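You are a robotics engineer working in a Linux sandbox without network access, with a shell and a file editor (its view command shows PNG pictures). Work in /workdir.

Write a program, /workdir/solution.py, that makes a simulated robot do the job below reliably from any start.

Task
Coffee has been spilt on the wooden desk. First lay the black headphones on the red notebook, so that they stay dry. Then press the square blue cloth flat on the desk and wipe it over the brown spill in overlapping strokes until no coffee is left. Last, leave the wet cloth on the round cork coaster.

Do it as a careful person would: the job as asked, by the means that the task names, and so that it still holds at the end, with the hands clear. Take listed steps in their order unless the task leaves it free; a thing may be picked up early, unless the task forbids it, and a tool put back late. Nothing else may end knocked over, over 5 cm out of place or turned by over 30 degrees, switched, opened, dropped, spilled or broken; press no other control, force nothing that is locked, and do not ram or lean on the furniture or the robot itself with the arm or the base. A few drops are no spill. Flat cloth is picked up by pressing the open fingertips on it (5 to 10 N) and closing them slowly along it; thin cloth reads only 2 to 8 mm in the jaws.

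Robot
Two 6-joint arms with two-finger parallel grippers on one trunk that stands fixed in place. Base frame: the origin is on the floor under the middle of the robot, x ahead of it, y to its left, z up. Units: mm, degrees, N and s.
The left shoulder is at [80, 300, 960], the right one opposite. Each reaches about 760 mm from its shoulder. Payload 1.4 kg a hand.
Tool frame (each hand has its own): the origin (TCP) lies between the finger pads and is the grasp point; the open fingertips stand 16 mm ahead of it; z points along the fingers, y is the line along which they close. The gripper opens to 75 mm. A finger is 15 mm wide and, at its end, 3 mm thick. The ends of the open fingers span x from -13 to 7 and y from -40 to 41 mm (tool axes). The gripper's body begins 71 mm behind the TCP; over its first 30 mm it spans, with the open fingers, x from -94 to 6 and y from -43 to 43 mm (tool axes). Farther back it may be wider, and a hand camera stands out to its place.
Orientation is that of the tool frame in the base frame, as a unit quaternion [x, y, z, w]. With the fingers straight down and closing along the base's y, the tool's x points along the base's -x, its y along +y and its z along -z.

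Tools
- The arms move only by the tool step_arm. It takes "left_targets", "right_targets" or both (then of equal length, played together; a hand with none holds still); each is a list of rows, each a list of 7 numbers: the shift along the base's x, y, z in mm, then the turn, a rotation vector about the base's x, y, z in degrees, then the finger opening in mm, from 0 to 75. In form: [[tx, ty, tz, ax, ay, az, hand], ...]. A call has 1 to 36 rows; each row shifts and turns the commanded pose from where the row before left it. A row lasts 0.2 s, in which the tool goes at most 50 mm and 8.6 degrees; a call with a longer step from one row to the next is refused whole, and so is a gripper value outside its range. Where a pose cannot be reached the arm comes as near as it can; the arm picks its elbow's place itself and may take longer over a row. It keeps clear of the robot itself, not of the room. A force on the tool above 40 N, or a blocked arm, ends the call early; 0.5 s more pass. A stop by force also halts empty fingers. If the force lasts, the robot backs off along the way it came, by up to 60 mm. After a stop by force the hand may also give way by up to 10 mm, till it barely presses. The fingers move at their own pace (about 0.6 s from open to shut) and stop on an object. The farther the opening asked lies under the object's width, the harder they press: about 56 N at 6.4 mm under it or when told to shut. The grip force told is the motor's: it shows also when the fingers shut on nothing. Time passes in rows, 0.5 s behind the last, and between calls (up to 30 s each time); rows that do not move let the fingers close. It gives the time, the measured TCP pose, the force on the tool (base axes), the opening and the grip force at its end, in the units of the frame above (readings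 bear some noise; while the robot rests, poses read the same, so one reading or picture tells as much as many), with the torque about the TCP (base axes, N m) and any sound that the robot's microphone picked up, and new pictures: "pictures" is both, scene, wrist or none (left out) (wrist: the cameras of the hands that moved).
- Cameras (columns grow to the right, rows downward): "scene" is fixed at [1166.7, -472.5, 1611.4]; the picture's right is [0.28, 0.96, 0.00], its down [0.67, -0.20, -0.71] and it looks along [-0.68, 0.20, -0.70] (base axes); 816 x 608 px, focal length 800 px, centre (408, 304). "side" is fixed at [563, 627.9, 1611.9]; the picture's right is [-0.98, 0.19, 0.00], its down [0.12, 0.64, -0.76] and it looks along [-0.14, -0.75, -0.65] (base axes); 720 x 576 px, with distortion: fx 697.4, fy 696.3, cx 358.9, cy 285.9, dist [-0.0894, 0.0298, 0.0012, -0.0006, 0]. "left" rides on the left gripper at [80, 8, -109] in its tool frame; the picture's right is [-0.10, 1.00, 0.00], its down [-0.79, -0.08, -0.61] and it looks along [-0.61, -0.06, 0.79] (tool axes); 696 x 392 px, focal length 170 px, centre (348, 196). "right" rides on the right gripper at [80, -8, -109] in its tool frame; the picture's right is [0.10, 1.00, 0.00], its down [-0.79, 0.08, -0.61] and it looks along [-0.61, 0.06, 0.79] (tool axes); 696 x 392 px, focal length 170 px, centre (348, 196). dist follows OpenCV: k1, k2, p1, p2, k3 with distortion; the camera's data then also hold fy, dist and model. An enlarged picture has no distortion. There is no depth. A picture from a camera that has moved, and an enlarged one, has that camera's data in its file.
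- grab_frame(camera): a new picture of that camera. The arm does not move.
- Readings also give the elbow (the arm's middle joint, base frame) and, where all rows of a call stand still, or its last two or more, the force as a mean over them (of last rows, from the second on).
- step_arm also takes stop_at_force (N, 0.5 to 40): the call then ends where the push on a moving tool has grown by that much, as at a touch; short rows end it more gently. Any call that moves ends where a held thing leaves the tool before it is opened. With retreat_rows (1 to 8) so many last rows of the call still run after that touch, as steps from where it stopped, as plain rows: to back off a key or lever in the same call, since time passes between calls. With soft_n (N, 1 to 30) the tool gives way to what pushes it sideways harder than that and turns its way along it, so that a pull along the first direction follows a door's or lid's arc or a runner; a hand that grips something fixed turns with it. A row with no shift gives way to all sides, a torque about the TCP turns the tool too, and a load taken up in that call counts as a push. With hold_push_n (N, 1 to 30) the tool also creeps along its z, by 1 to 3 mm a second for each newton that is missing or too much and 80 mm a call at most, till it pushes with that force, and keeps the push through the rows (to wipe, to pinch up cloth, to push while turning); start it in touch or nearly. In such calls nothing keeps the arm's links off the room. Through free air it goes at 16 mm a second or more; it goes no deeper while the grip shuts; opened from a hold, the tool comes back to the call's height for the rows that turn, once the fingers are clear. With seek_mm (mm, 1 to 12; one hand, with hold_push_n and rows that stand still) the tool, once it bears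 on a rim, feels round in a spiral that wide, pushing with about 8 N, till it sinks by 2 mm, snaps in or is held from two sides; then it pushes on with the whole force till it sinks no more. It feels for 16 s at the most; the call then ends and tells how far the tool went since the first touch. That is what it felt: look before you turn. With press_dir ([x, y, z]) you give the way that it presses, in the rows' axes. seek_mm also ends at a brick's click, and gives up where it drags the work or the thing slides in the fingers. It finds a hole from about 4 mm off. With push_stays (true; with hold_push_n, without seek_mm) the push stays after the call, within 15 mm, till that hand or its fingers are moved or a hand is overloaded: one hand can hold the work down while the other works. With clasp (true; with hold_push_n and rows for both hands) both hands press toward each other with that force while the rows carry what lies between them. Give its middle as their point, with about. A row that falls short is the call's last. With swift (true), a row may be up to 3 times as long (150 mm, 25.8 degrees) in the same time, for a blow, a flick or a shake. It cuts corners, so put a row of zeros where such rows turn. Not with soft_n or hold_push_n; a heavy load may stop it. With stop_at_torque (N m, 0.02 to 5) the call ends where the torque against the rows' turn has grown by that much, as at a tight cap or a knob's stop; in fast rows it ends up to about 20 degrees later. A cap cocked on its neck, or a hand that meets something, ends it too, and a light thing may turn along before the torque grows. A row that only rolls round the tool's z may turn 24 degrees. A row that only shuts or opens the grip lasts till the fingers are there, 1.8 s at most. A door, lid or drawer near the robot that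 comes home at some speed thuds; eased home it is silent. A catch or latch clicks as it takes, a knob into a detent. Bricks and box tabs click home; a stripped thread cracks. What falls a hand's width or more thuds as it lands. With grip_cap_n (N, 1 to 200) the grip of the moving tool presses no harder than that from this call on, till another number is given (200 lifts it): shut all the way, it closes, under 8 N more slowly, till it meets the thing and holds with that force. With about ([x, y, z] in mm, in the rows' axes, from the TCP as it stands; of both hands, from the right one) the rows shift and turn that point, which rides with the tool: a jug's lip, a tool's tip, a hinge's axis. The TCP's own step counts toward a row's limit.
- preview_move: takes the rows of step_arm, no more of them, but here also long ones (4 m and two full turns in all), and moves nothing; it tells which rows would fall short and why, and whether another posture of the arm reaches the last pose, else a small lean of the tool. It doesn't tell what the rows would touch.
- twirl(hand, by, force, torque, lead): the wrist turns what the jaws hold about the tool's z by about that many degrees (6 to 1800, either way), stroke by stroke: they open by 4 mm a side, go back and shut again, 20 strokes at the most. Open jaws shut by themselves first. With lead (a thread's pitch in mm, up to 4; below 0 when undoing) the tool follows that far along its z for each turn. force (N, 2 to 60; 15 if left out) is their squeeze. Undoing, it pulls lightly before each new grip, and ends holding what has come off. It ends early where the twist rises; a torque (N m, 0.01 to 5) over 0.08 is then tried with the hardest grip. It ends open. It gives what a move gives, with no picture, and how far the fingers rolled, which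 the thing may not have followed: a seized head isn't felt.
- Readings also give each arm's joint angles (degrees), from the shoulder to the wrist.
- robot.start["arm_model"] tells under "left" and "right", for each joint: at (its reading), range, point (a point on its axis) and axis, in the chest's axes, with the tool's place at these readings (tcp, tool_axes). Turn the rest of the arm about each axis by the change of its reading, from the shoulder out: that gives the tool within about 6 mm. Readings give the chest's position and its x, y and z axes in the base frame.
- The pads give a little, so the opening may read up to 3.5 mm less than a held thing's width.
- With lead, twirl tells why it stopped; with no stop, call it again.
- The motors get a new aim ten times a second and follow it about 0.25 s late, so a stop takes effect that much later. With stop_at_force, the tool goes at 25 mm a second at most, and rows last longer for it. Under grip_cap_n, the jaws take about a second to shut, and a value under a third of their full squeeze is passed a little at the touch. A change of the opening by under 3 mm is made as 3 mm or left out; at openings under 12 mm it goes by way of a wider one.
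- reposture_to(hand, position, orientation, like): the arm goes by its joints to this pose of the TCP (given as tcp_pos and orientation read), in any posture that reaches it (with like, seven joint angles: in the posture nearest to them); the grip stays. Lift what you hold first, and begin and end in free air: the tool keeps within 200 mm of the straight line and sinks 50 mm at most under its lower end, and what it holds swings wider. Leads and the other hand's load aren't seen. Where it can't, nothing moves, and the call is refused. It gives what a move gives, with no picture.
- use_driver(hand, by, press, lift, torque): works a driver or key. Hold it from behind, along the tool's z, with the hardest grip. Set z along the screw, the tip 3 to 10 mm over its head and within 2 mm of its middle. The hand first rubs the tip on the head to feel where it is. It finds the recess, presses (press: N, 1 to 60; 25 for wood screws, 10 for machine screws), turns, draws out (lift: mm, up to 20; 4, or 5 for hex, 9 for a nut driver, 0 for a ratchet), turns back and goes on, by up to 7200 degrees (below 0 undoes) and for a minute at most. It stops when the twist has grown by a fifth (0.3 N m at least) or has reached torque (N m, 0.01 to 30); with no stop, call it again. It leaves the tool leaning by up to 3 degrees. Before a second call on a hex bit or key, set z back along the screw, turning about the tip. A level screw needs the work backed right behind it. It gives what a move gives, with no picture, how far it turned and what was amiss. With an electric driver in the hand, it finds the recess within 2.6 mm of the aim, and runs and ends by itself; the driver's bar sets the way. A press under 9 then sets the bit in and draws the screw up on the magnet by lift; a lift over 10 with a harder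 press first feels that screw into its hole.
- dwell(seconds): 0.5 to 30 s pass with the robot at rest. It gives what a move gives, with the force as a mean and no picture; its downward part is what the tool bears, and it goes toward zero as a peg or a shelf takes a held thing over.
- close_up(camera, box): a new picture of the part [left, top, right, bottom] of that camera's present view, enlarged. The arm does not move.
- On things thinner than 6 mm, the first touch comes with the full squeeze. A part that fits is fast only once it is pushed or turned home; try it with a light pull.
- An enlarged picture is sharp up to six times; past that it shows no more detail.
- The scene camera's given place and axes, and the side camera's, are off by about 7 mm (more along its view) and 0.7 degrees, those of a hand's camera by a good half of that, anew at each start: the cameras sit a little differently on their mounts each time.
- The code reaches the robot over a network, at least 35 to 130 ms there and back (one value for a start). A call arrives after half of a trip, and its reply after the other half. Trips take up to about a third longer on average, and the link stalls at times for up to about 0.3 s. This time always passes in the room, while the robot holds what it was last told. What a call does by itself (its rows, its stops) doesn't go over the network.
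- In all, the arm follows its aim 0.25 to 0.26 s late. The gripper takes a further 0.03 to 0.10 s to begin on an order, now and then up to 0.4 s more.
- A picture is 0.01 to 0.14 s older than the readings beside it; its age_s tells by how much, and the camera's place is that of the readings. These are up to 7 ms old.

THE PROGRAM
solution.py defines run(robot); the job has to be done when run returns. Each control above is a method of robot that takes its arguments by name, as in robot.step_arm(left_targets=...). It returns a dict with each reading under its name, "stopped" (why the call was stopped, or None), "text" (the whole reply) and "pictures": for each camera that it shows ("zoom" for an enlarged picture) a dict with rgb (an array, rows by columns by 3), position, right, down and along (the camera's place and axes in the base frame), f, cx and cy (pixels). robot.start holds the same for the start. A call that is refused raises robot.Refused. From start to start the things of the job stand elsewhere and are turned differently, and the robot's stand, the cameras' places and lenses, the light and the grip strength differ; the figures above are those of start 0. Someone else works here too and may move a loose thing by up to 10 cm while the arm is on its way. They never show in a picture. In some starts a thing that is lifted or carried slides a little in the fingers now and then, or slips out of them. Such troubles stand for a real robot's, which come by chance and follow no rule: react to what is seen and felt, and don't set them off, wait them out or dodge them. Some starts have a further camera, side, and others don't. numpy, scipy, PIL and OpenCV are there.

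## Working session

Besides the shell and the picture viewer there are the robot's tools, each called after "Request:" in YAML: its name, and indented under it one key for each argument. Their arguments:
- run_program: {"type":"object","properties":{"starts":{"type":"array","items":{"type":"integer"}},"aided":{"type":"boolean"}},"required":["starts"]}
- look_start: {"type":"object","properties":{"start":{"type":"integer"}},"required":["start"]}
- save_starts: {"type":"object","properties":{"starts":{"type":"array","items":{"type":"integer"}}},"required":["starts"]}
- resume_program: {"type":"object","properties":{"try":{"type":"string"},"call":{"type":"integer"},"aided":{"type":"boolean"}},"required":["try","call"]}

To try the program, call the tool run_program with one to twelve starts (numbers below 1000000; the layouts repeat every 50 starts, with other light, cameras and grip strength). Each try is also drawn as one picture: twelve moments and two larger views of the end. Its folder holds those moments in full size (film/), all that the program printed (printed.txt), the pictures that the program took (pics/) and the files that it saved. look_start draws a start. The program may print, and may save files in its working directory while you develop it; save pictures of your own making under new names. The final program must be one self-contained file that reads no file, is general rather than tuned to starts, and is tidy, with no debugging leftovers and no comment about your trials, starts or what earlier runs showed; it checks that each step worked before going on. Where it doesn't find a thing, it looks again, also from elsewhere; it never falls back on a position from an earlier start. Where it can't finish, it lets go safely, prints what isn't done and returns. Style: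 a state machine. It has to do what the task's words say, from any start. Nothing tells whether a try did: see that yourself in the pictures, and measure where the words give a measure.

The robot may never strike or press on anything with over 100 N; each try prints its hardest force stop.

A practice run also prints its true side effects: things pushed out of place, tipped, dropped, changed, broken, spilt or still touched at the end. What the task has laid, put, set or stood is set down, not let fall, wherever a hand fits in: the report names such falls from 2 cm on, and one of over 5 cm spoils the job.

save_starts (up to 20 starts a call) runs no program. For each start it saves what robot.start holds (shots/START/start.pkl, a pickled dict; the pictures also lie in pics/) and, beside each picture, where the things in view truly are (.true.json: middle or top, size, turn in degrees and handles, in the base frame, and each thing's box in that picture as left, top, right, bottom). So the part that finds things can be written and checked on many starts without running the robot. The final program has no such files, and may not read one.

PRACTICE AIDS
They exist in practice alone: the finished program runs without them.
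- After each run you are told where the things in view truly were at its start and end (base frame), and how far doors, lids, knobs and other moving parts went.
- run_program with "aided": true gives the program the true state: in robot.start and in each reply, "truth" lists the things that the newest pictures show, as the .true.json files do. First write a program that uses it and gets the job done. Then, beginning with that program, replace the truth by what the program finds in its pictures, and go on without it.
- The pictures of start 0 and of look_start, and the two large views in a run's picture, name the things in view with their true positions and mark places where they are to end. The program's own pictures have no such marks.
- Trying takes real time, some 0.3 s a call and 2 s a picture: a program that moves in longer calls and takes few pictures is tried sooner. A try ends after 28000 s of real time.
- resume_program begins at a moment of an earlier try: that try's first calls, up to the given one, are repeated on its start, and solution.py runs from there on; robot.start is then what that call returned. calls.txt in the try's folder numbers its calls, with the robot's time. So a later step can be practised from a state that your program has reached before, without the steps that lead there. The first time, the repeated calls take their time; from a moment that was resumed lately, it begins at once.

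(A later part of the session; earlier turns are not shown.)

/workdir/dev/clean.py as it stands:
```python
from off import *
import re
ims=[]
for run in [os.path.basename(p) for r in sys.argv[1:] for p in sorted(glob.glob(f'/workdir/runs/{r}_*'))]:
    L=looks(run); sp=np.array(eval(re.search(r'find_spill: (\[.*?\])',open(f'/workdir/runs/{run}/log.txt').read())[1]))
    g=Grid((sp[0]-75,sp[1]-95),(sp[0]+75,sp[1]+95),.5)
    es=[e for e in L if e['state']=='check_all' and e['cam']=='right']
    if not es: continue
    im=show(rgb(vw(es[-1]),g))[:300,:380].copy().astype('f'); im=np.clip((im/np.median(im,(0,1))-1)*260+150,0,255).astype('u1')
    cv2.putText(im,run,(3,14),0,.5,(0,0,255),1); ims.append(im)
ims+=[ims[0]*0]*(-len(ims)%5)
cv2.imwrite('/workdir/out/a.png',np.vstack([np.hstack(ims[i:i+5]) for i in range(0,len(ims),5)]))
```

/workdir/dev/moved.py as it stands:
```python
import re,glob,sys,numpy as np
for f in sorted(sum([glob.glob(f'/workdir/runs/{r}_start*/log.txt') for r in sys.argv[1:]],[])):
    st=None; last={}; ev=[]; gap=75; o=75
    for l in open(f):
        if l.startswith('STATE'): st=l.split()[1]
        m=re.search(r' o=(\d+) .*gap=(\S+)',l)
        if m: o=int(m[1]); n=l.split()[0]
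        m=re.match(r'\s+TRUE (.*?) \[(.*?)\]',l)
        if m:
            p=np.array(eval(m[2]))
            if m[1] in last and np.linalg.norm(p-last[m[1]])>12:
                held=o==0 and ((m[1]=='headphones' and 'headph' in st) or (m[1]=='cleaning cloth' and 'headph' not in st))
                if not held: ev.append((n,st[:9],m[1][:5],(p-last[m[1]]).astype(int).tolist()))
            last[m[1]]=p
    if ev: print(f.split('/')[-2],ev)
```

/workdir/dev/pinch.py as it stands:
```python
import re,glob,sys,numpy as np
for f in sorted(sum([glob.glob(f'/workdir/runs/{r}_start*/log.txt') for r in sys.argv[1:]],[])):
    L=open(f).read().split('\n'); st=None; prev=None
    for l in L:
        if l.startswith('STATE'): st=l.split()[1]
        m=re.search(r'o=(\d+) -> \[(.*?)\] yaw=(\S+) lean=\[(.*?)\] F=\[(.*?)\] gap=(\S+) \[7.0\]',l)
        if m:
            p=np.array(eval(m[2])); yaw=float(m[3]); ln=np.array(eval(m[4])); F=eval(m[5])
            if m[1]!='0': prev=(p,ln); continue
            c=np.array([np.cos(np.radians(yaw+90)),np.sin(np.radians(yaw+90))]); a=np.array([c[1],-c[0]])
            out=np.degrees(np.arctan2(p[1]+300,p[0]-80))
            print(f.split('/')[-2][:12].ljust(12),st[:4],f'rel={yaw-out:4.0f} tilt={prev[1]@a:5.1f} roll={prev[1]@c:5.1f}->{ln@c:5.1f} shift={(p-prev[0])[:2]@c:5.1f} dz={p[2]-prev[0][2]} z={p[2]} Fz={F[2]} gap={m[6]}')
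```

Request:
run_program:
  starts: [50,51,52,54,56,58,66,71,76,103]
  aided: true

```text
start 50: the program ran to its end; ended at 178 s after 96 calls; force stops 0; side effects: none; picture: runs/020_start50/film.png
truly, at the start (base frame, mm): headphones middle [721.0, -445.0, 862.0], turned -90.0 degrees; notebook middle [651.0, -230.0, 826.0], turned 101.0 degrees; cleaning cloth middle [423.0, 98.0, 821.0], its own corners [[313.0, 198.0, 821.0], [326.0, -9.0, 821.0], [525.0, 1.0, 821.0], [512.0, 208.0, 822.0]], 100% lying open; coaster middle [505.0, -412.0, 823.0], turned -52.0 degrees; usb stick middle [586.0, 215.0, 824.0], turned -78.0 degrees; usb stick middle [581.0, 170.0, 824.0], turned -90.0 degrees; memory card middle [585.0, 100.0, 825.0], turned -96.0 degrees; memory card middle [585.0, 60.0, 825.0], turned -89.0 degrees; card tray middle [585.0, 60.0, 825.0], turned -90.0 degrees; pen middle [655.0, 150.0, 825.0], turned -83.0 degrees; spare windscreen middle [705.0, 260.0, 868.0], turned -90.0 degrees; memory card middle [585.0, 20.0, 825.0], turned -82.0 degrees
truly, at the end (base frame, mm): headphones middle [660.0, -219.0, 875.0], turned -100.0 degrees; notebook middle [651.0, -230.0, 826.0], turned 101.0 degrees; cleaning cloth middle [508.0, -407.0, 839.0], its own corners [[569.0, -386.0, 822.0], [509.0, -411.0, 827.0], [473.0, -430.0, 827.0], [506.0, -427.0, 828.0]], 27% lying open; coaster middle [505.0, -412.0, 823.0], turned -52.0 degrees
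truly, parts that move: microphone turns from 0 (shut) to 25 (open) degrees: 0 at the start, 0 to 0 on the way, 0 at the end; ctrl key slides from 0 (shut) to 2 (open) mm: -0 at the start, -0 to -0 on the way, -0 at the end; fn key slides from 0 (shut) to 2 (open) mm: -0 at the start, -0 to -0 on the way, -0 at the end; shift key slides from 0 (shut) to 2 (open) mm: -0 at the start, -0 to -0 on the way, -0 at the end; alt key slides from 0 (shut) to 2 (open) mm: -0 at the start, -0 to -0 on the way, -0 at the end; caps key slides from 0 (shut) to 2 (open) mm: -0 at the start, -0 to -0 on the way, -0 at the end; letter z key slides from 0 (shut) to 2 (open) mm: -0 at the start, -0 to -0 on the way, -0 at the end; tab key slides from 0 (shut) to 2 (open) mm: -0 at the start, -0 to -0 on the way, -0 at the end
The job is done.
survey grasp_hea lay_headp check_hea take_clot wipe check_des put_cloth coil_clot check_all

start 51: the program ran to its end; ended at 171 s after 95 calls; force stops 0; side effects: none; picture: runs/020_start51/film.png
truly, at the start (base frame, mm): headphones middle [721.0, -445.0, 862.0], turned -90.0 degrees; notebook middle [689.0, -161.0, 826.0], turned 4.0 degrees; cleaning cloth middle [423.0, 98.0, 821.0], its own corners [[313.0, 198.0, 821.0], [326.0, -9.0, 821.0], [525.0, 1.0, 821.0], [512.0, 208.0, 822.0]], 100% lying open; coaster middle [527.0, -488.0, 823.0], turned -125.0 degrees; usb stick middle [586.0, 215.0, 824.0], turned -78.0 degrees; usb stick middle [581.0, 170.0, 824.0], turned -90.0 degrees; memory card middle [585.0, 100.0, 825.0], turned -96.0 degrees; memory card middle [585.0, 60.0, 825.0], turned -89.0 degrees; card tray middle [585.0, 60.0, 825.0], turned -90.0 degrees; pen middle [655.0, 150.0, 825.0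], turned -83.0 degrees; spare windscreen middle [705.0, 260.0, 868.0], turned -90.0 degrees; memory card middle [585.0, 20.0, 825.0], turned -82.0 degrees
truly, at the end (base frame, mm): headphones middle [698.0, -157.0, 875.0], turned -69.0 degrees; notebook middle [689.0, -161.0, 826.0], turned 4.0 degrees; cleaning cloth middle [527.0, -491.0, 836.0], its own corners [[623.0, -443.0, 821.0], [470.0, -418.0, 821.0], [489.0, -503.0, 833.0], [570.0, -533.0, 821.0]], 34% lying open; coaster middle [527.0, -488.0, 823.0], turned -125.0 degrees
truly, parts that move: microphone turns from 0 (shut) to 25 (open) degrees: 0 at the start, 0 to 0 on the way, 0 at the end; ctrl key slides from 0 (shut) to 2 (open) mm: -0 at the start, -0 to -0 on the way, -0 at the end; fn key slides from 0 (shut) to 2 (open) mm: -0 at the start, -0 to -0 on the way, -0 at the end; shift key slides from 0 (shut) to 2 (open) mm: -0 at the start, -0 to -0 on the way, -0 at the end; alt key slides from 0 (shut) to 2 (open) mm: -0 at the start, -0 to -0 on the way, -0 at the end; caps key slides from 0 (shut) to 2 (open) mm: -0 at the start, -0 to -0 on the way, -0 at the end; tab key slides from 0 (shut) to 2 (open) mm: -0 at the start, -0 to -0 on the way, -0 at the end; tick key slides from 0 (shut) to 2 (open) mm: -0 at the start, -0 to -0 on the way, -0 at the end
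The job is done.
survey grasp_hea lay_headp check_hea take_clot wipe check_des put_cloth coil_clot check_all

start 52: the program ran to its end; ended at 169 s after 89 calls; force stops 0; side effects: none; picture: runs/020_start52/film.png
truly, at the start (base frame, mm): headphones middle [721.0, -395.0, 862.0], turned -90.0 degrees; notebook middle [692.0, -148.0, 826.0], turned -86.0 degrees; cleaning cloth middle [423.0, 148.0, 821.0], its own corners [[313.0, 248.0, 821.0], [326.0, 41.0, 821.0], [525.0, 52.0, 821.0], [512.0, 258.0, 822.0]], 100% lying open; coaster middle [357.0, -327.0, 823.0], turned 179.0 degrees; memory card middle [585.0, 70.0, 825.0], turned -82.0 degrees; memory card middle [585.0, 110.0, 825.0], turned -89.0 degrees; card tray middle [585.0, 110.0, 825.0], turned -90.0 degrees; memory card middle [585.0, 150.0, 825.0], turned -96.0 degrees; usb stick middle [581.0, 220.0, 824.0], turned -90.0 degrees; usb stick middle [585.0, 265.0, 824.0], turned -78.0 degrees
truly, at the end (base frame, mm): headphones middle [696.0, -161.0, 875.0], turned -117.0 degrees; notebook middle [692.0, -148.0, 826.0], turned -86.0 degrees; cleaning cloth middle [344.0, -323.0, 836.0], its own corners [[400.0, -266.0, 821.0], [274.0, -288.0, 822.0], [338.0, -354.0, 827.0], [382.0, -355.0, 827.0]], 28% lying open; coaster middle [357.0, -327.0, 823.0], turned 179.0 degrees
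truly, parts that move: microphone turns from 0 (shut) to 25 (open) degrees: 0 at the start, 0 to 0 on the way, 0 at the end; ctrl key slides from 0 (shut) to 2 (open) mm: -0 at the start, -0 to -0 on the way, -0 at the end; fn key slides from 0 (shut) to 2 (open) mm: -0 at the start, -0 to -0 on the way, -0 at the end; alt key slides from 0 (shut) to 2 (open) mm: -0 at the start, -0 to -0 on the way, -0 at the end; shift key slides from 0 (shut) to 2 (open) mm: -0 at the start, -0 to -0 on the way, -0 at the end; letter z key slides from 0 (shut) to 2 (open) mm: -0 at the start, -0 to -0 on the way, -0 at the end; caps key slides from 0 (shut) to 2 (open) mm: -0 at the start, -0 to -0 on the way, -0 at the end; tab key slides from 0 (shut) to 2 (open) mm: -0 at the start, -0 to -0 on the way, -0 at the end
The job is done.
survey grasp_hea lay_headp check_hea take_clot wipe check_des put_cloth coil_clot check_all

start 54: the program ran to its end; ended at 168 s after 92 calls; force stops 0; side effects: none; picture: runs/020_start54/film.png
truly, at the start (base frame, mm): headphones middle [721.0, -395.0, 862.0], turned -90.0 degrees; notebook middle [636.0, -112.0, 826.0], turned 13.0 degrees; cleaning cloth middle [423.0, 148.0, 821.0], its own corners [[313.0, 248.0, 821.0], [326.0, 41.0, 821.0], [525.0, 51.0, 821.0], [512.0, 258.0, 822.0]], 100% lying open; coaster middle [463.0, -333.0, 823.0], turned -104.0 degrees; memory card middle [585.0, 70.0, 825.0], turned -82.0 degrees; memory card middle [585.0, 110.0, 825.0], turned -89.0 degrees; card tray middle [585.0, 110.0, 825.0], turned -90.0 degrees; memory card middle [585.0, 150.0, 825.0], turned -96.0 degrees; usb stick middle [581.0, 220.0, 824.0], turned -90.0 degrees; usb stick middle [586.0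, 265.0, 824.0], turned -78.0 degrees
truly, at the end (base frame, mm): headphones middle [643.0, -129.0, 875.0], turned -114.0 degrees; notebook middle [636.0, -112.0, 826.0], turned 13.0 degrees; cleaning cloth middle [452.0, -339.0, 838.0], its own corners [[485.0, -360.0, 830.0], [409.0, -332.0, 826.0], [452.0, -346.0, 827.0], [474.0, -376.0, 827.0]], 27% lying open; coaster middle [463.0, -333.0, 823.0], turned -104.0 degrees
truly, parts that move: ctrl key slides from 0 (shut) to 2 (open) mm: -0 at the start, -0 to -0 on the way, -0 at the end; fn key slides from 0 (shut) to 2 (open) mm: -0 at the start, -0 to -0 on the way, -0 at the end; alt key slides from 0 (shut) to 2 (open) mm: -0 at the start, -0 to -0 on the way, -0 at the end; shift key slides from 0 (shut) to 2 (open) mm: -0 at the start, -0 to -0 on the way, -0 at the end; letter z key slides from 0 (shut) to 2 (open) mm: -0 at the start, -0 to -0 on the way, -0 at the end; caps key slides from 0 (shut) to 2 (open) mm: -0 at the start, -0 to -0 on the way, -0 at the end; letter x key slides from 0 (shut) to 2 (open) mm: -0 at the start, -0 to -0 on the way, -0 at the end; letter a key slides from 0 (shut) to 2 (open) mm: -0 at the start, -0 to -0 on the way, -0 at the end
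The job is done.
survey grasp_hea lay_headp check_hea take_clot wipe check_des put_cloth coil_clot check_all

start 56: the program ran to its end; ended at 165 s after 85 calls; force stops 0; side effects: none; picture: runs/020_start56/film.png
truly, at the start (base frame, mm): headphones middle [621.0, -495.0, 862.0], turned -90.0 degrees; notebook middle [616.0, -207.0, 826.0], turned -24.0 degrees; cleaning cloth middle [323.0, 48.0, 821.0], its own corners [[213.0, 148.0, 821.0], [226.0, -59.0, 821.0], [425.0, -48.0, 821.0], [412.0, 158.0, 822.0]], 100% lying open; coaster middle [317.0, -623.0, 823.0], turned -130.0 degrees; usb stick middle [485.0, 165.0, 824.0], turned -78.0 degrees; usb stick middle [481.0, 120.0, 824.0], turned -90.0 degrees; spare windscreen middle [605.0, 210.0, 868.0], turned -90.0 degrees; memory card middle [485.0, 50.0, 825.0], turned -96.0 degrees; pen middle [555.0, 100.0, 825.0], turned -83.0 degrees; memory card middle [485.0, 10.0, 825.0], turned -89.0 degrees; card tray middle [485.0, 10.0, 825.0], turned -90.0 degrees; rechargeable cell middle [625.0, 142.0, 831.0], turned -90.0 degrees; rechargeable cell middle [625.0, 112.0, 831.0], turned -90.0 degrees; memory card middle [485.0, -30.0, 825.0], turned -82.0 degrees; cell tray middle [625.0, 95.0, 827.0], turned -90.0 degrees; rechargeable cell middle [625.0, 82.0, 831.0], turned -90.0 degrees
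truly, at the end (base frame, mm): headphones middle [618.0, -205.0, 875.0], turned -101.0 degrees; notebook middle [616.0, -207.0, 826.0], turned -24.0 degrees; cleaning cloth middle [314.0, -617.0, 837.0], its own corners [[396.0, -631.0, 821.0], [294.0, -530.0, 821.0], [265.0, -622.0, 826.0], [321.0, -680.0, 821.0]], 30% lying open; coaster middle [317.0, -623.0, 823.0], turned -130.0 degrees; ctrl key middle [554.0, -705.0, 826.0], slid to -0.0 (shut 0.0, open 2.0); microphone middle [418.0, -836.0, 1200.0], turned to 0.0 degrees (shut 0.0, open 25.0); fn key middle [554.0, -726.0, 826.0], slid to -0.0 (shut 0.0, open 2.0); foam windscreen middle [382.0, -835.0, 1249.0], turned -162.0 degrees
truly, parts that move: ctrl key slides from 0 (shut) to 2 (open) mm: -0 at the start, -0 to -0 on the way, -0 at the end; fn key slides from 0 (shut) to 2 (open) mm: -0 at the start, -0 to -0 on the way, -0 at the end; microphone turns from 0 (shut) to 25 (open) degrees: 0 at the start, 0 to 0 on the way, 0 at the end; shift key slides from 0 (shut) to 2 (open) mm: -0 at the start, -0 to -0 on the way, -0 at the end; caps key slides from 0 (shut) to 2 (open) mm: -0 at the start, -0 to -0 on the way, -0 at the end; alt key slides from 0 (shut) to 2 (open) mm: -0 at the start, -0 to -0 on the way, -0 at the end; tab key slides from 0 (shut) to 2 (open) mm: -0 at the start, -0 to -0 on the way, -0 at the end; letter z key slides from 0 (shut) to 2 (open) mm: -0 at the start, -0 to -0 on the way, -0 at the end
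The job is done.
survey grasp_hea lay_headp check_hea take_clot wipe check_des put_cloth coil_clot check_all

start 58: the program ran to its end; ended at 177 s after 95 calls; force stops 0; side effects: none; picture: runs/020_start58/film.png
truly, at the start (base frame, mm): headphones middle [671.0, -495.0, 862.0], turned -90.0 degrees; notebook middle [609.0, -229.0, 826.0], turned 76.0 degrees; cleaning cloth middle [373.0, 48.0, 821.0], its own corners [[263.0, 148.0, 821.0], [276.0, -59.0, 821.0], [475.0, -49.0, 821.0], [462.0, 158.0, 822.0]], 100% lying open; coaster middle [284.0, -519.0, 823.0], turned -146.0 degrees; usb stick middle [536.0, 165.0, 824.0], turned -78.0 degrees; usb stick middle [531.0, 120.0, 824.0], turned -90.0 degrees; spare windscreen middle [655.0, 210.0, 868.0], turned -90.0 degrees; memory card middle [535.0, 50.0, 825.0], turned -96.0 degrees; pen middle [605.0, 100.0, 825.0], turned -83.0 degrees; memory card middle [535.0, 10.0, 825.0], turned -89.0 degrees; card tray middle [535.0, 10.0, 825.0], turned -90.0 degrees; memory card middle [535.0, -30.0, 825.0], turned -82.0 degrees; rechargeable cell middle [675.0, 142.0, 831.0], turned -90.0 degrees
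truly, at the end (base frame, mm): headphones middle [621.0, -222.0, 879.0], turned -104.0 degrees; notebook middle [609.0, -229.0, 826.0], turned 76.0 degrees; cleaning cloth middle [281.0, -507.0, 842.0], its own corners [[319.0, -460.0, 825.0], [214.0, -542.0, 805.0], [256.0, -516.0, 827.0], [351.0, -514.0, 823.0]], 23% lying open; coaster middle [284.0, -519.0, 823.0], turned -146.0 degrees
truly, parts that move: ctrl key slides from 0 (shut) to 2 (open) mm: -0 at the start, -0 to -0 on the way, -0 at the end; microphone turns from 0 (shut) to 25 (open) degrees: 0 at the start, 0 to 0 on the way, 0 at the end; fn key slides from 0 (shut) to 2 (open) mm: -0 at the start, -0 to -0 on the way, -0 at the end; shift key slides from 0 (shut) to 2 (open) mm: -0 at the start, -0 to -0 on the way, -0 at the end; caps key slides from 0 (shut) to 2 (open) mm: -0 at the start, -0 to -0 on the way, -0 at the end; alt key slides from 0 (shut) to 2 (open) mm: -0 at the start, -0 to -0 on the way, -0 at the end; letter z key slides from 0 (shut) to 2 (open) mm: -0 at the start, -0 to -0 on the way, -0 at the end; tab key slides from 0 (shut) to 2 (open) mm: -0 at the start, -0 to -0 on the way, -0 at the end
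The job is done.
survey grasp_hea lay_headp check_hea take_clot wipe check_des put_cloth coil_clot check_all

start 66: the program ran to its end; ended at 167 s after 91 calls; force stops 0; side effects: none; picture: runs/020_start66/film.png
truly, at the start (base frame, mm): headphones middle [671.0, -395.0, 862.0], turned -90.0 degrees; notebook middle [602.0, -104.0, 826.0], turned -88.0 degrees; cleaning cloth middle [373.0, 148.0, 821.0], its own corners [[263.0, 248.0, 821.0], [276.0, 41.0, 821.0], [475.0, 51.0, 821.0], [462.0, 258.0, 822.0]], 100% lying open; coaster middle [430.0, -410.0, 823.0], turned 129.0 degrees; usb stick middle [536.0, 265.0, 824.0], turned -78.0 degrees; usb stick middle [531.0, 220.0, 824.0], turned -90.0 degrees; memory card middle [535.0, 150.0, 825.0], turned -96.0 degrees; memory card middle [535.0, 110.0, 825.0], turned -89.0 degrees; card tray middle [535.0, 110.0, 825.0], turned -90.0 degrees; pen middle [605.0, 200.0, 825.0], turned -83.0 degrees; memory card middle [535.0, 70.0, 825.0], turned -82.0 degrees; spare windscreen middle [655.0, 310.0, 868.0], turned -90.0 degrees; microphone middle [468.0, -736.0, 1200.0], turned to 0.0 degrees (shut 0.0, open 25.0); foam windscreen middle [432.0, -735.0, 1249.0], turned -162.0 degrees; rechargeable cell middle [675.0, 242.0, 831.0], turned -90.0 degrees; rechargeable cell middle [675.0, 212.0, 831.0], turned -90.0 degrees
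truly, at the end (base frame, mm): headphones middle [602.0, -107.0, 875.0], turned -103.0 degrees; notebook middle [602.0, -104.0, 826.0], turned -88.0 degrees; cleaning cloth middle [425.0, -411.0, 843.0], its own corners [[455.0, -403.0, 831.0], [359.0, -360.0, 822.0], [420.0, -429.0, 827.0], [486.0, -452.0, 823.0]], 25% lying open; coaster middle [430.0, -410.0, 823.0], turned 129.0 degrees; microphone middle [468.0, -736.0, 1200.0], turned to 0.0 degrees (shut 0.0, open 25.0); foam windscreen middle [432.0, -735.0, 1249.0], turned -162.0 degrees
truly, parts that move: microphone turns from 0 (shut) to 25 (open) degrees: 0 at the start, 0 to 0 on the way, 0 at the end; ctrl key slides from 0 (shut) to 2 (open) mm: -0 at the start, -0 to -0 on the way, -0 at the end; fn key slides from 0 (shut) to 2 (open) mm: -0 at the start, -0 to -0 on the way, -0 at the end; shift key slides from 0 (shut) to 2 (open) mm: -0 at the start, -0 to -0 on the way, -0 at the end; alt key slides from 0 (shut) to 2 (open) mm: -0 at the start, -0 to -0 on the way, -0 at the end; caps key slides from 0 (shut) to 2 (open) mm: -0 at the start, -0 to -0 on the way, -0 at the end; letter z key slides from 0 (shut) to 2 (open) mm: -0 at the start, -0 to -0 on the way, -0 at the end; letter a key slides from 0 (shut) to 2 (open) mm: -0 at the start, -0 to -0 on the way, -0 at the end
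The job is done.
survey grasp_hea lay_headp check_hea take_clot wipe check_des put_cloth coil_clot check_all

start 71: the program ran to its end; ended at 167 s after 89 calls; force stops 0; side effects: none; picture: runs/020_start71/film.png
truly, at the start (base frame, mm): headphones middle [721.0, -445.0, 862.0], turned -90.0 degrees; notebook middle [714.0, -150.0, 826.0], turned -94.0 degrees; cleaning cloth middle [423.0, 98.0, 821.0], its own corners [[313.0, 198.0, 821.0], [326.0, -9.0, 821.0], [525.0, 1.0, 821.0], [512.0, 208.0, 822.0]], 100% lying open; coaster middle [380.0, -588.0, 823.0], turned -138.0 degrees; usb stick middle [586.0, 215.0, 824.0], turned -78.0 degrees; usb stick middle [581.0, 170.0, 824.0], turned -90.0 degrees; memory card middle [585.0, 100.0, 825.0], turned -96.0 degrees; memory card middle [585.0, 60.0, 825.0], turned -89.0 degrees; card tray middle [585.0, 60.0, 825.0], turned -90.0 degrees; pen middle [655.0, 150.0, 825.0], turned -83.0 degrees; spare windscreen middle [705.0, 260.0, 868.0], turned -90.0 degrees; memory card middle [585.0, 20.0, 825.0], turned -82.0 degrees
truly, at the end (base frame, mm): headphones middle [732.0, -153.0, 875.0], turned -114.0 degrees; notebook middle [714.0, -150.0, 826.0], turned -94.0 degrees; cleaning cloth middle [392.0, -582.0, 838.0], its own corners [[466.0, -582.0, 822.0], [395.0, -520.0, 821.0], [348.0, -558.0, 827.0], [424.0, -627.0, 825.0]], 27% lying open; coaster middle [380.0, -588.0, 823.0], turned -138.0 degrees
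truly, parts that move: microphone turns from 0 (shut) to 25 (open) degrees: 0 at the start, 0 to 0 on the way, 0 at the end; ctrl key slides from 0 (shut) to 2 (open) mm: -0 at the start, -0 to -0 on the way, -0 at the end; fn key slides from 0 (shut) to 2 (open) mm: -0 at the start, -0 to -0 on the way, -0 at the end; shift key slides from 0 (shut) to 2 (open) mm: -0 at the start, -0 to -0 on the way, -0 at the end; alt key slides from 0 (shut) to 2 (open) mm: -0 at the start, -0 to -0 on the way, -0 at the end; caps key slides from 0 (shut) to 2 (open) mm: -0 at the start, -0 to -0 on the way, -0 at the end; tab key slides from 0 (shut) to 2 (open) mm: -0 at the start, -0 to -0 on the way, -0 at the end; tick key slides from 0 (shut) to 2 (open) mm: -0 at the start, -0 to -0 on the way, -0 at the end
The job is done.
survey grasp_hea lay_headp check_hea take_clot wipe check_des put_cloth coil_clot check_all

start 76: the program ran to its end; ended at 174 s after 92 calls; force stops 0; side effects: none; picture: runs/020_start76/film.png
truly, at the start (base frame, mm): headphones middle [671.0, -495.0, 862.0], turned -90.0 degrees; notebook middle [603.0, -288.0, 826.0], turned 84.0 degrees; cleaning cloth middle [373.0, 48.0, 821.0], its own corners [[263.0, 148.0, 821.0], [276.0, -59.0, 821.0], [475.0, -48.0, 821.0], [462.0, 158.0, 822.0]], 100% lying open; coaster middle [396.0, -593.0, 823.0], turned -163.0 degrees; usb stick middle [535.0, 165.0, 824.0], turned -78.0 degrees; usb stick middle [531.0, 120.0, 824.0], turned -90.0 degrees; spare windscreen middle [655.0, 210.0, 868.0], turned -90.0 degrees; memory card middle [535.0, 50.0, 825.0], turned -96.0 degrees; pen middle [605.0, 100.0, 825.0], turned -83.0 degrees; memory card middle [535.0, 10.0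, 825.0], turned -89.0 degrees; card tray middle [535.0, 10.0, 825.0], turned -90.0 degrees; rechargeable cell middle [675.0, 142.0, 831.0], turned -90.0 degrees; memory card middle [535.0, -30.0, 825.0], turned -82.0 degrees
truly, at the end (base frame, mm): headphones middle [606.0, -280.0, 875.0], turned -109.0 degrees; notebook middle [603.0, -288.0, 826.0], turned 84.0 degrees; cleaning cloth middle [396.0, -603.0, 840.0], its own corners [[451.0, -635.0, 826.0], [347.0, -517.0, 821.0], [358.0, -596.0, 827.0], [414.0, -643.0, 825.0]], 26% lying open; coaster middle [396.0, -593.0, 823.0], turned -163.0 degrees
truly, parts that move: microphone turns from 0 (shut) to 25 (open) degrees: 0 at the start, 0 to 0 on the way, 0 at the end; ctrl key slides from 0 (shut) to 2 (open) mm: -0 at the start, -0 to -0 on the way, -0 at the end; fn key slides from 0 (shut) to 2 (open) mm: -0 at the start, -0 to -0 on the way, -0 at the end; shift key slides from 0 (shut) to 2 (open) mm: -0 at the start, -0 to -0 on the way, -0 at the end; caps key slides from 0 (shut) to 2 (open) mm: -0 at the start, -0 to -0 on the way, -0 at the end; alt key slides from 0 (shut) to 2 (open) mm: -0 at the start, -0 to -0 on the way, -0 at the end; letter z key slides from 0 (shut) to 2 (open) mm: -0 at the start, -0 to -0 on the way, -0 at the end; tab key slides from 0 (shut) to 2 (open) mm: -0 at the start, -0 to -0 on the way, -0 at the end
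The job is done.
survey grasp_hea lay_headp check_hea take_clot wipe check_des put_cloth coil_clot check_all

start 103: the program ran to its end; ended at 159 s after 92 calls; force stops 0; side effects: none; picture: runs/020_start103/film.png
truly, at the start (base frame, mm): headphones middle [721.0, -395.0, 862.0], turned -90.0 degrees; notebook middle [686.0, -125.0, 826.0], turned 85.0 degrees; cleaning cloth middle [423.0, 148.0, 821.0], its own corners [[313.0, 248.0, 821.0], [326.0, 41.0, 821.0], [525.0, 51.0, 821.0], [512.0, 258.0, 822.0]], 100% lying open; coaster middle [449.0, -310.0, 823.0], turned 99.0 degrees; usb stick middle [586.0, 265.0, 824.0], turned -78.0 degrees; usb stick middle [581.0, 220.0, 824.0], turned -90.0 degrees; memory card middle [585.0, 150.0, 825.0], turned -96.0 degrees; memory card middle [585.0, 110.0, 825.0], turned -89.0 degrees; card tray middle [585.0, 110.0, 825.0], turned -90.0 degrees; memory card middle [585.0, 70.0, 825.0], turned -82.0 degrees; pen middle [655.0, 200.0, 825.0], turned -83.0 degrees; spare windscreen middle [705.0, 310.0, 868.0], turned -90.0 degrees; foam windscreen middle [482.0, -735.0, 1249.0], turned -162.0 degrees; microphone middle [518.0, -736.0, 1200.0], turned to 0.0 degrees (shut 0.0, open 25.0)
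truly, at the end (base frame, mm): headphones middle [691.0, -121.0, 875.0], turned -82.0 degrees; notebook middle [686.0, -125.0, 826.0], turned 85.0 degrees; cleaning cloth middle [434.0, -320.0, 838.0], its own corners [[490.0, -293.0, 827.0], [387.0, -268.0, 821.0], [377.0, -345.0, 824.0], [450.0, -330.0, 827.0]], 26% lying open; coaster middle [449.0, -310.0, 823.0], turned 99.0 degrees
truly, parts that move: microphone turns from 0 (shut) to 25 (open) degrees: 0 at the start, 0 to 0 on the way, 0 at the end; ctrl key slides from 0 (shut) to 2 (open) mm: -0 at the start, -0 to -0 on the way, -0 at the end; fn key slides from 0 (shut) to 2 (open) mm: -0 at the start, -0 to -0 on the way, -0 at the end; alt key slides from 0 (shut) to 2 (open) mm: -0 at the start, -0 to -0 on the way, -0 at the end; shift key slides from 0 (shut) to 2 (open) mm: -0 at the start, -0 to -0 on the way, -0 at the end; letter z key slides from 0 (shut) to 2 (open) mm: -0 at the start, -0 to -0 on the way, -0 at the end; caps key slides from 0 (shut) to 2 (open) mm: -0 at the start, -0 to -0 on the way, -0 at the end; letter x key slides from 0 (shut) to 2 (open) mm: -0 at the start, -0 to -0 on the way, -0 at the end
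The job is done.
survey grasp_hea lay_headp check_hea take_clot wipe check_des put_cloth coil_clot check_all
```

```bash
cd /workdir; python dev/moved.py 018 019 020 | grep -v "^[^ ]* \[('[0-9]*', 'wipe', 'clean', [^)]*)\]$" | cut -c1-260; grep OTHER runs/020_*/log.txt | grep -v "cell\|key" | cut -c1-150; python dev/pinch.py 020 | grep take | cut -c5-; python - <<'E'
import re,glob,numpy as np
for f in sorted(glob.glob('/workdir/runs/020_*/log.txt')):
    F=[np.linalg.norm(eval(m)) for m in re.findall(r'F=(\[.*?\])',open(f).read())]
    s=open(f).read()
    print(f.split('/')[-2][4:],'maxF %.0f'%max(F),'nofix',s.count('fix None'),'None:',re.findall(r'(find_\w+): None',s), set(re.findall(r'TEXT (.{0,50})',s)))
E
```

```text
018_start29 [('58', 'wipe', 'clean', [-20, 16, -2]), ('81', 'wipe', 'clean', [-18, 12, -1])]
019_start72 [('119', 'put_cloth', 'clean', [-2, -9, -24])]
019_start78 [('122', 'put_cloth', 'clean', [-3, -4, -12])]
020_start51 [('26', 'lay_headp', 'headp', [13, -2, -16]), ('55', 'wipe', 'clean', [-12, 10, 0])]
runs/020_start76/log.txt:      OTHER memory card [535.0, -30.0, 825.0] nearest [535.0, 10.0, 825.0]
start103 take rel=  40 tilt= 32.2 roll= -0.7-> -1.8 shift= -6.5 dz=-2 z=832 Fz=9 gap=2.2
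start50  take rel=  42 tilt= 32.1 roll= -2.0-> -3.8 shift=-12.8 dz=-5 z=829 Fz=9 gap=1.7
start51  take rel=  39 tilt= 26.8 roll=  0.1-> -0.2 shift=  0.2 dz=-1 z=846 Fz=10 gap=2.2
start52  take rel=  40 tilt= 35.0 roll= -0.7-> -1.7 shift= -8.0 dz=-2 z=835 Fz=9 gap=2.4
start54  take rel=  19 tilt= 30.8 roll= -0.1-> -0.7 shift= -2.8 dz=-2 z=836 Fz=8 gap=2.2
start56  take rel=  39 tilt= -0.1 roll= -0.5-> -1.0 shift= -1.0 dz=0 z=837 Fz=8 gap=2.5
start58  take rel=  38 tilt=  3.2 roll= -0.1-> -0.3 shift= -0.9 dz=-1 z=834 Fz=9 gap=2.3
start66  take rel=  39 tilt= 21.2 roll=  0.3-> -1.0 shift= -3.1 dz=-1 z=834 Fz=8 gap=2.6
start71  take rel=  39 tilt= 20.8 roll=  0.4-> -1.2 shift= -5.3 dz=-2 z=832 Fz=8 gap=1.9
start76  take rel=  39 tilt= 12.7 roll=  0.0-> -2.1 shift= -7.2 dz=-2 z=841 Fz=8 gap=1.6
start103 maxF 17 nofix 2 None: ['find_cloth', 'find_coaster'] set()
start50 maxF 13 nofix 6 None: ['find_headphones', 'find_coaster'] set()
start51 maxF 17 nofix 5 None: ['find_coaster'] set()
start52 maxF 13 nofix 4 None: ['find_coaster'] {'stopped in row 9 (right hand): the held thing left'}
start54 maxF 16 nofix 6 None: ['find_headphones', 'find_coaster'] {'stopped in row 11 (right hand): the held thing lef'}
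start56 maxF 12 nofix 0 None: ['find_coaster'] {'stopped in row 10 (right hand): the held thing lef'}
start58 maxF 14 nofix 1 None: ['find_headphones', 'find_coaster', 'find_cloth', 'find_coaster'] set()
start66 maxF 17 nofix 4 None: ['find_coaster'] set()
start71 maxF 17 nofix 6 None: ['find_headphones', 'find_coaster'] set()
start76 maxF 12 nofix 8 None: ['find_coaster'] set()
```

```bash
cd /workdir/dev; python clean.py 020 && python - <<'E'
import cv2; a=cv2.imread('/workdir/out/a.png'); cv2.imwrite('/workdir/out/a.png',cv2.resize(a,None,fx=.75,fy=.75,interpolation=cv2.INTER_AREA))
E
```

```text
(no output)
```

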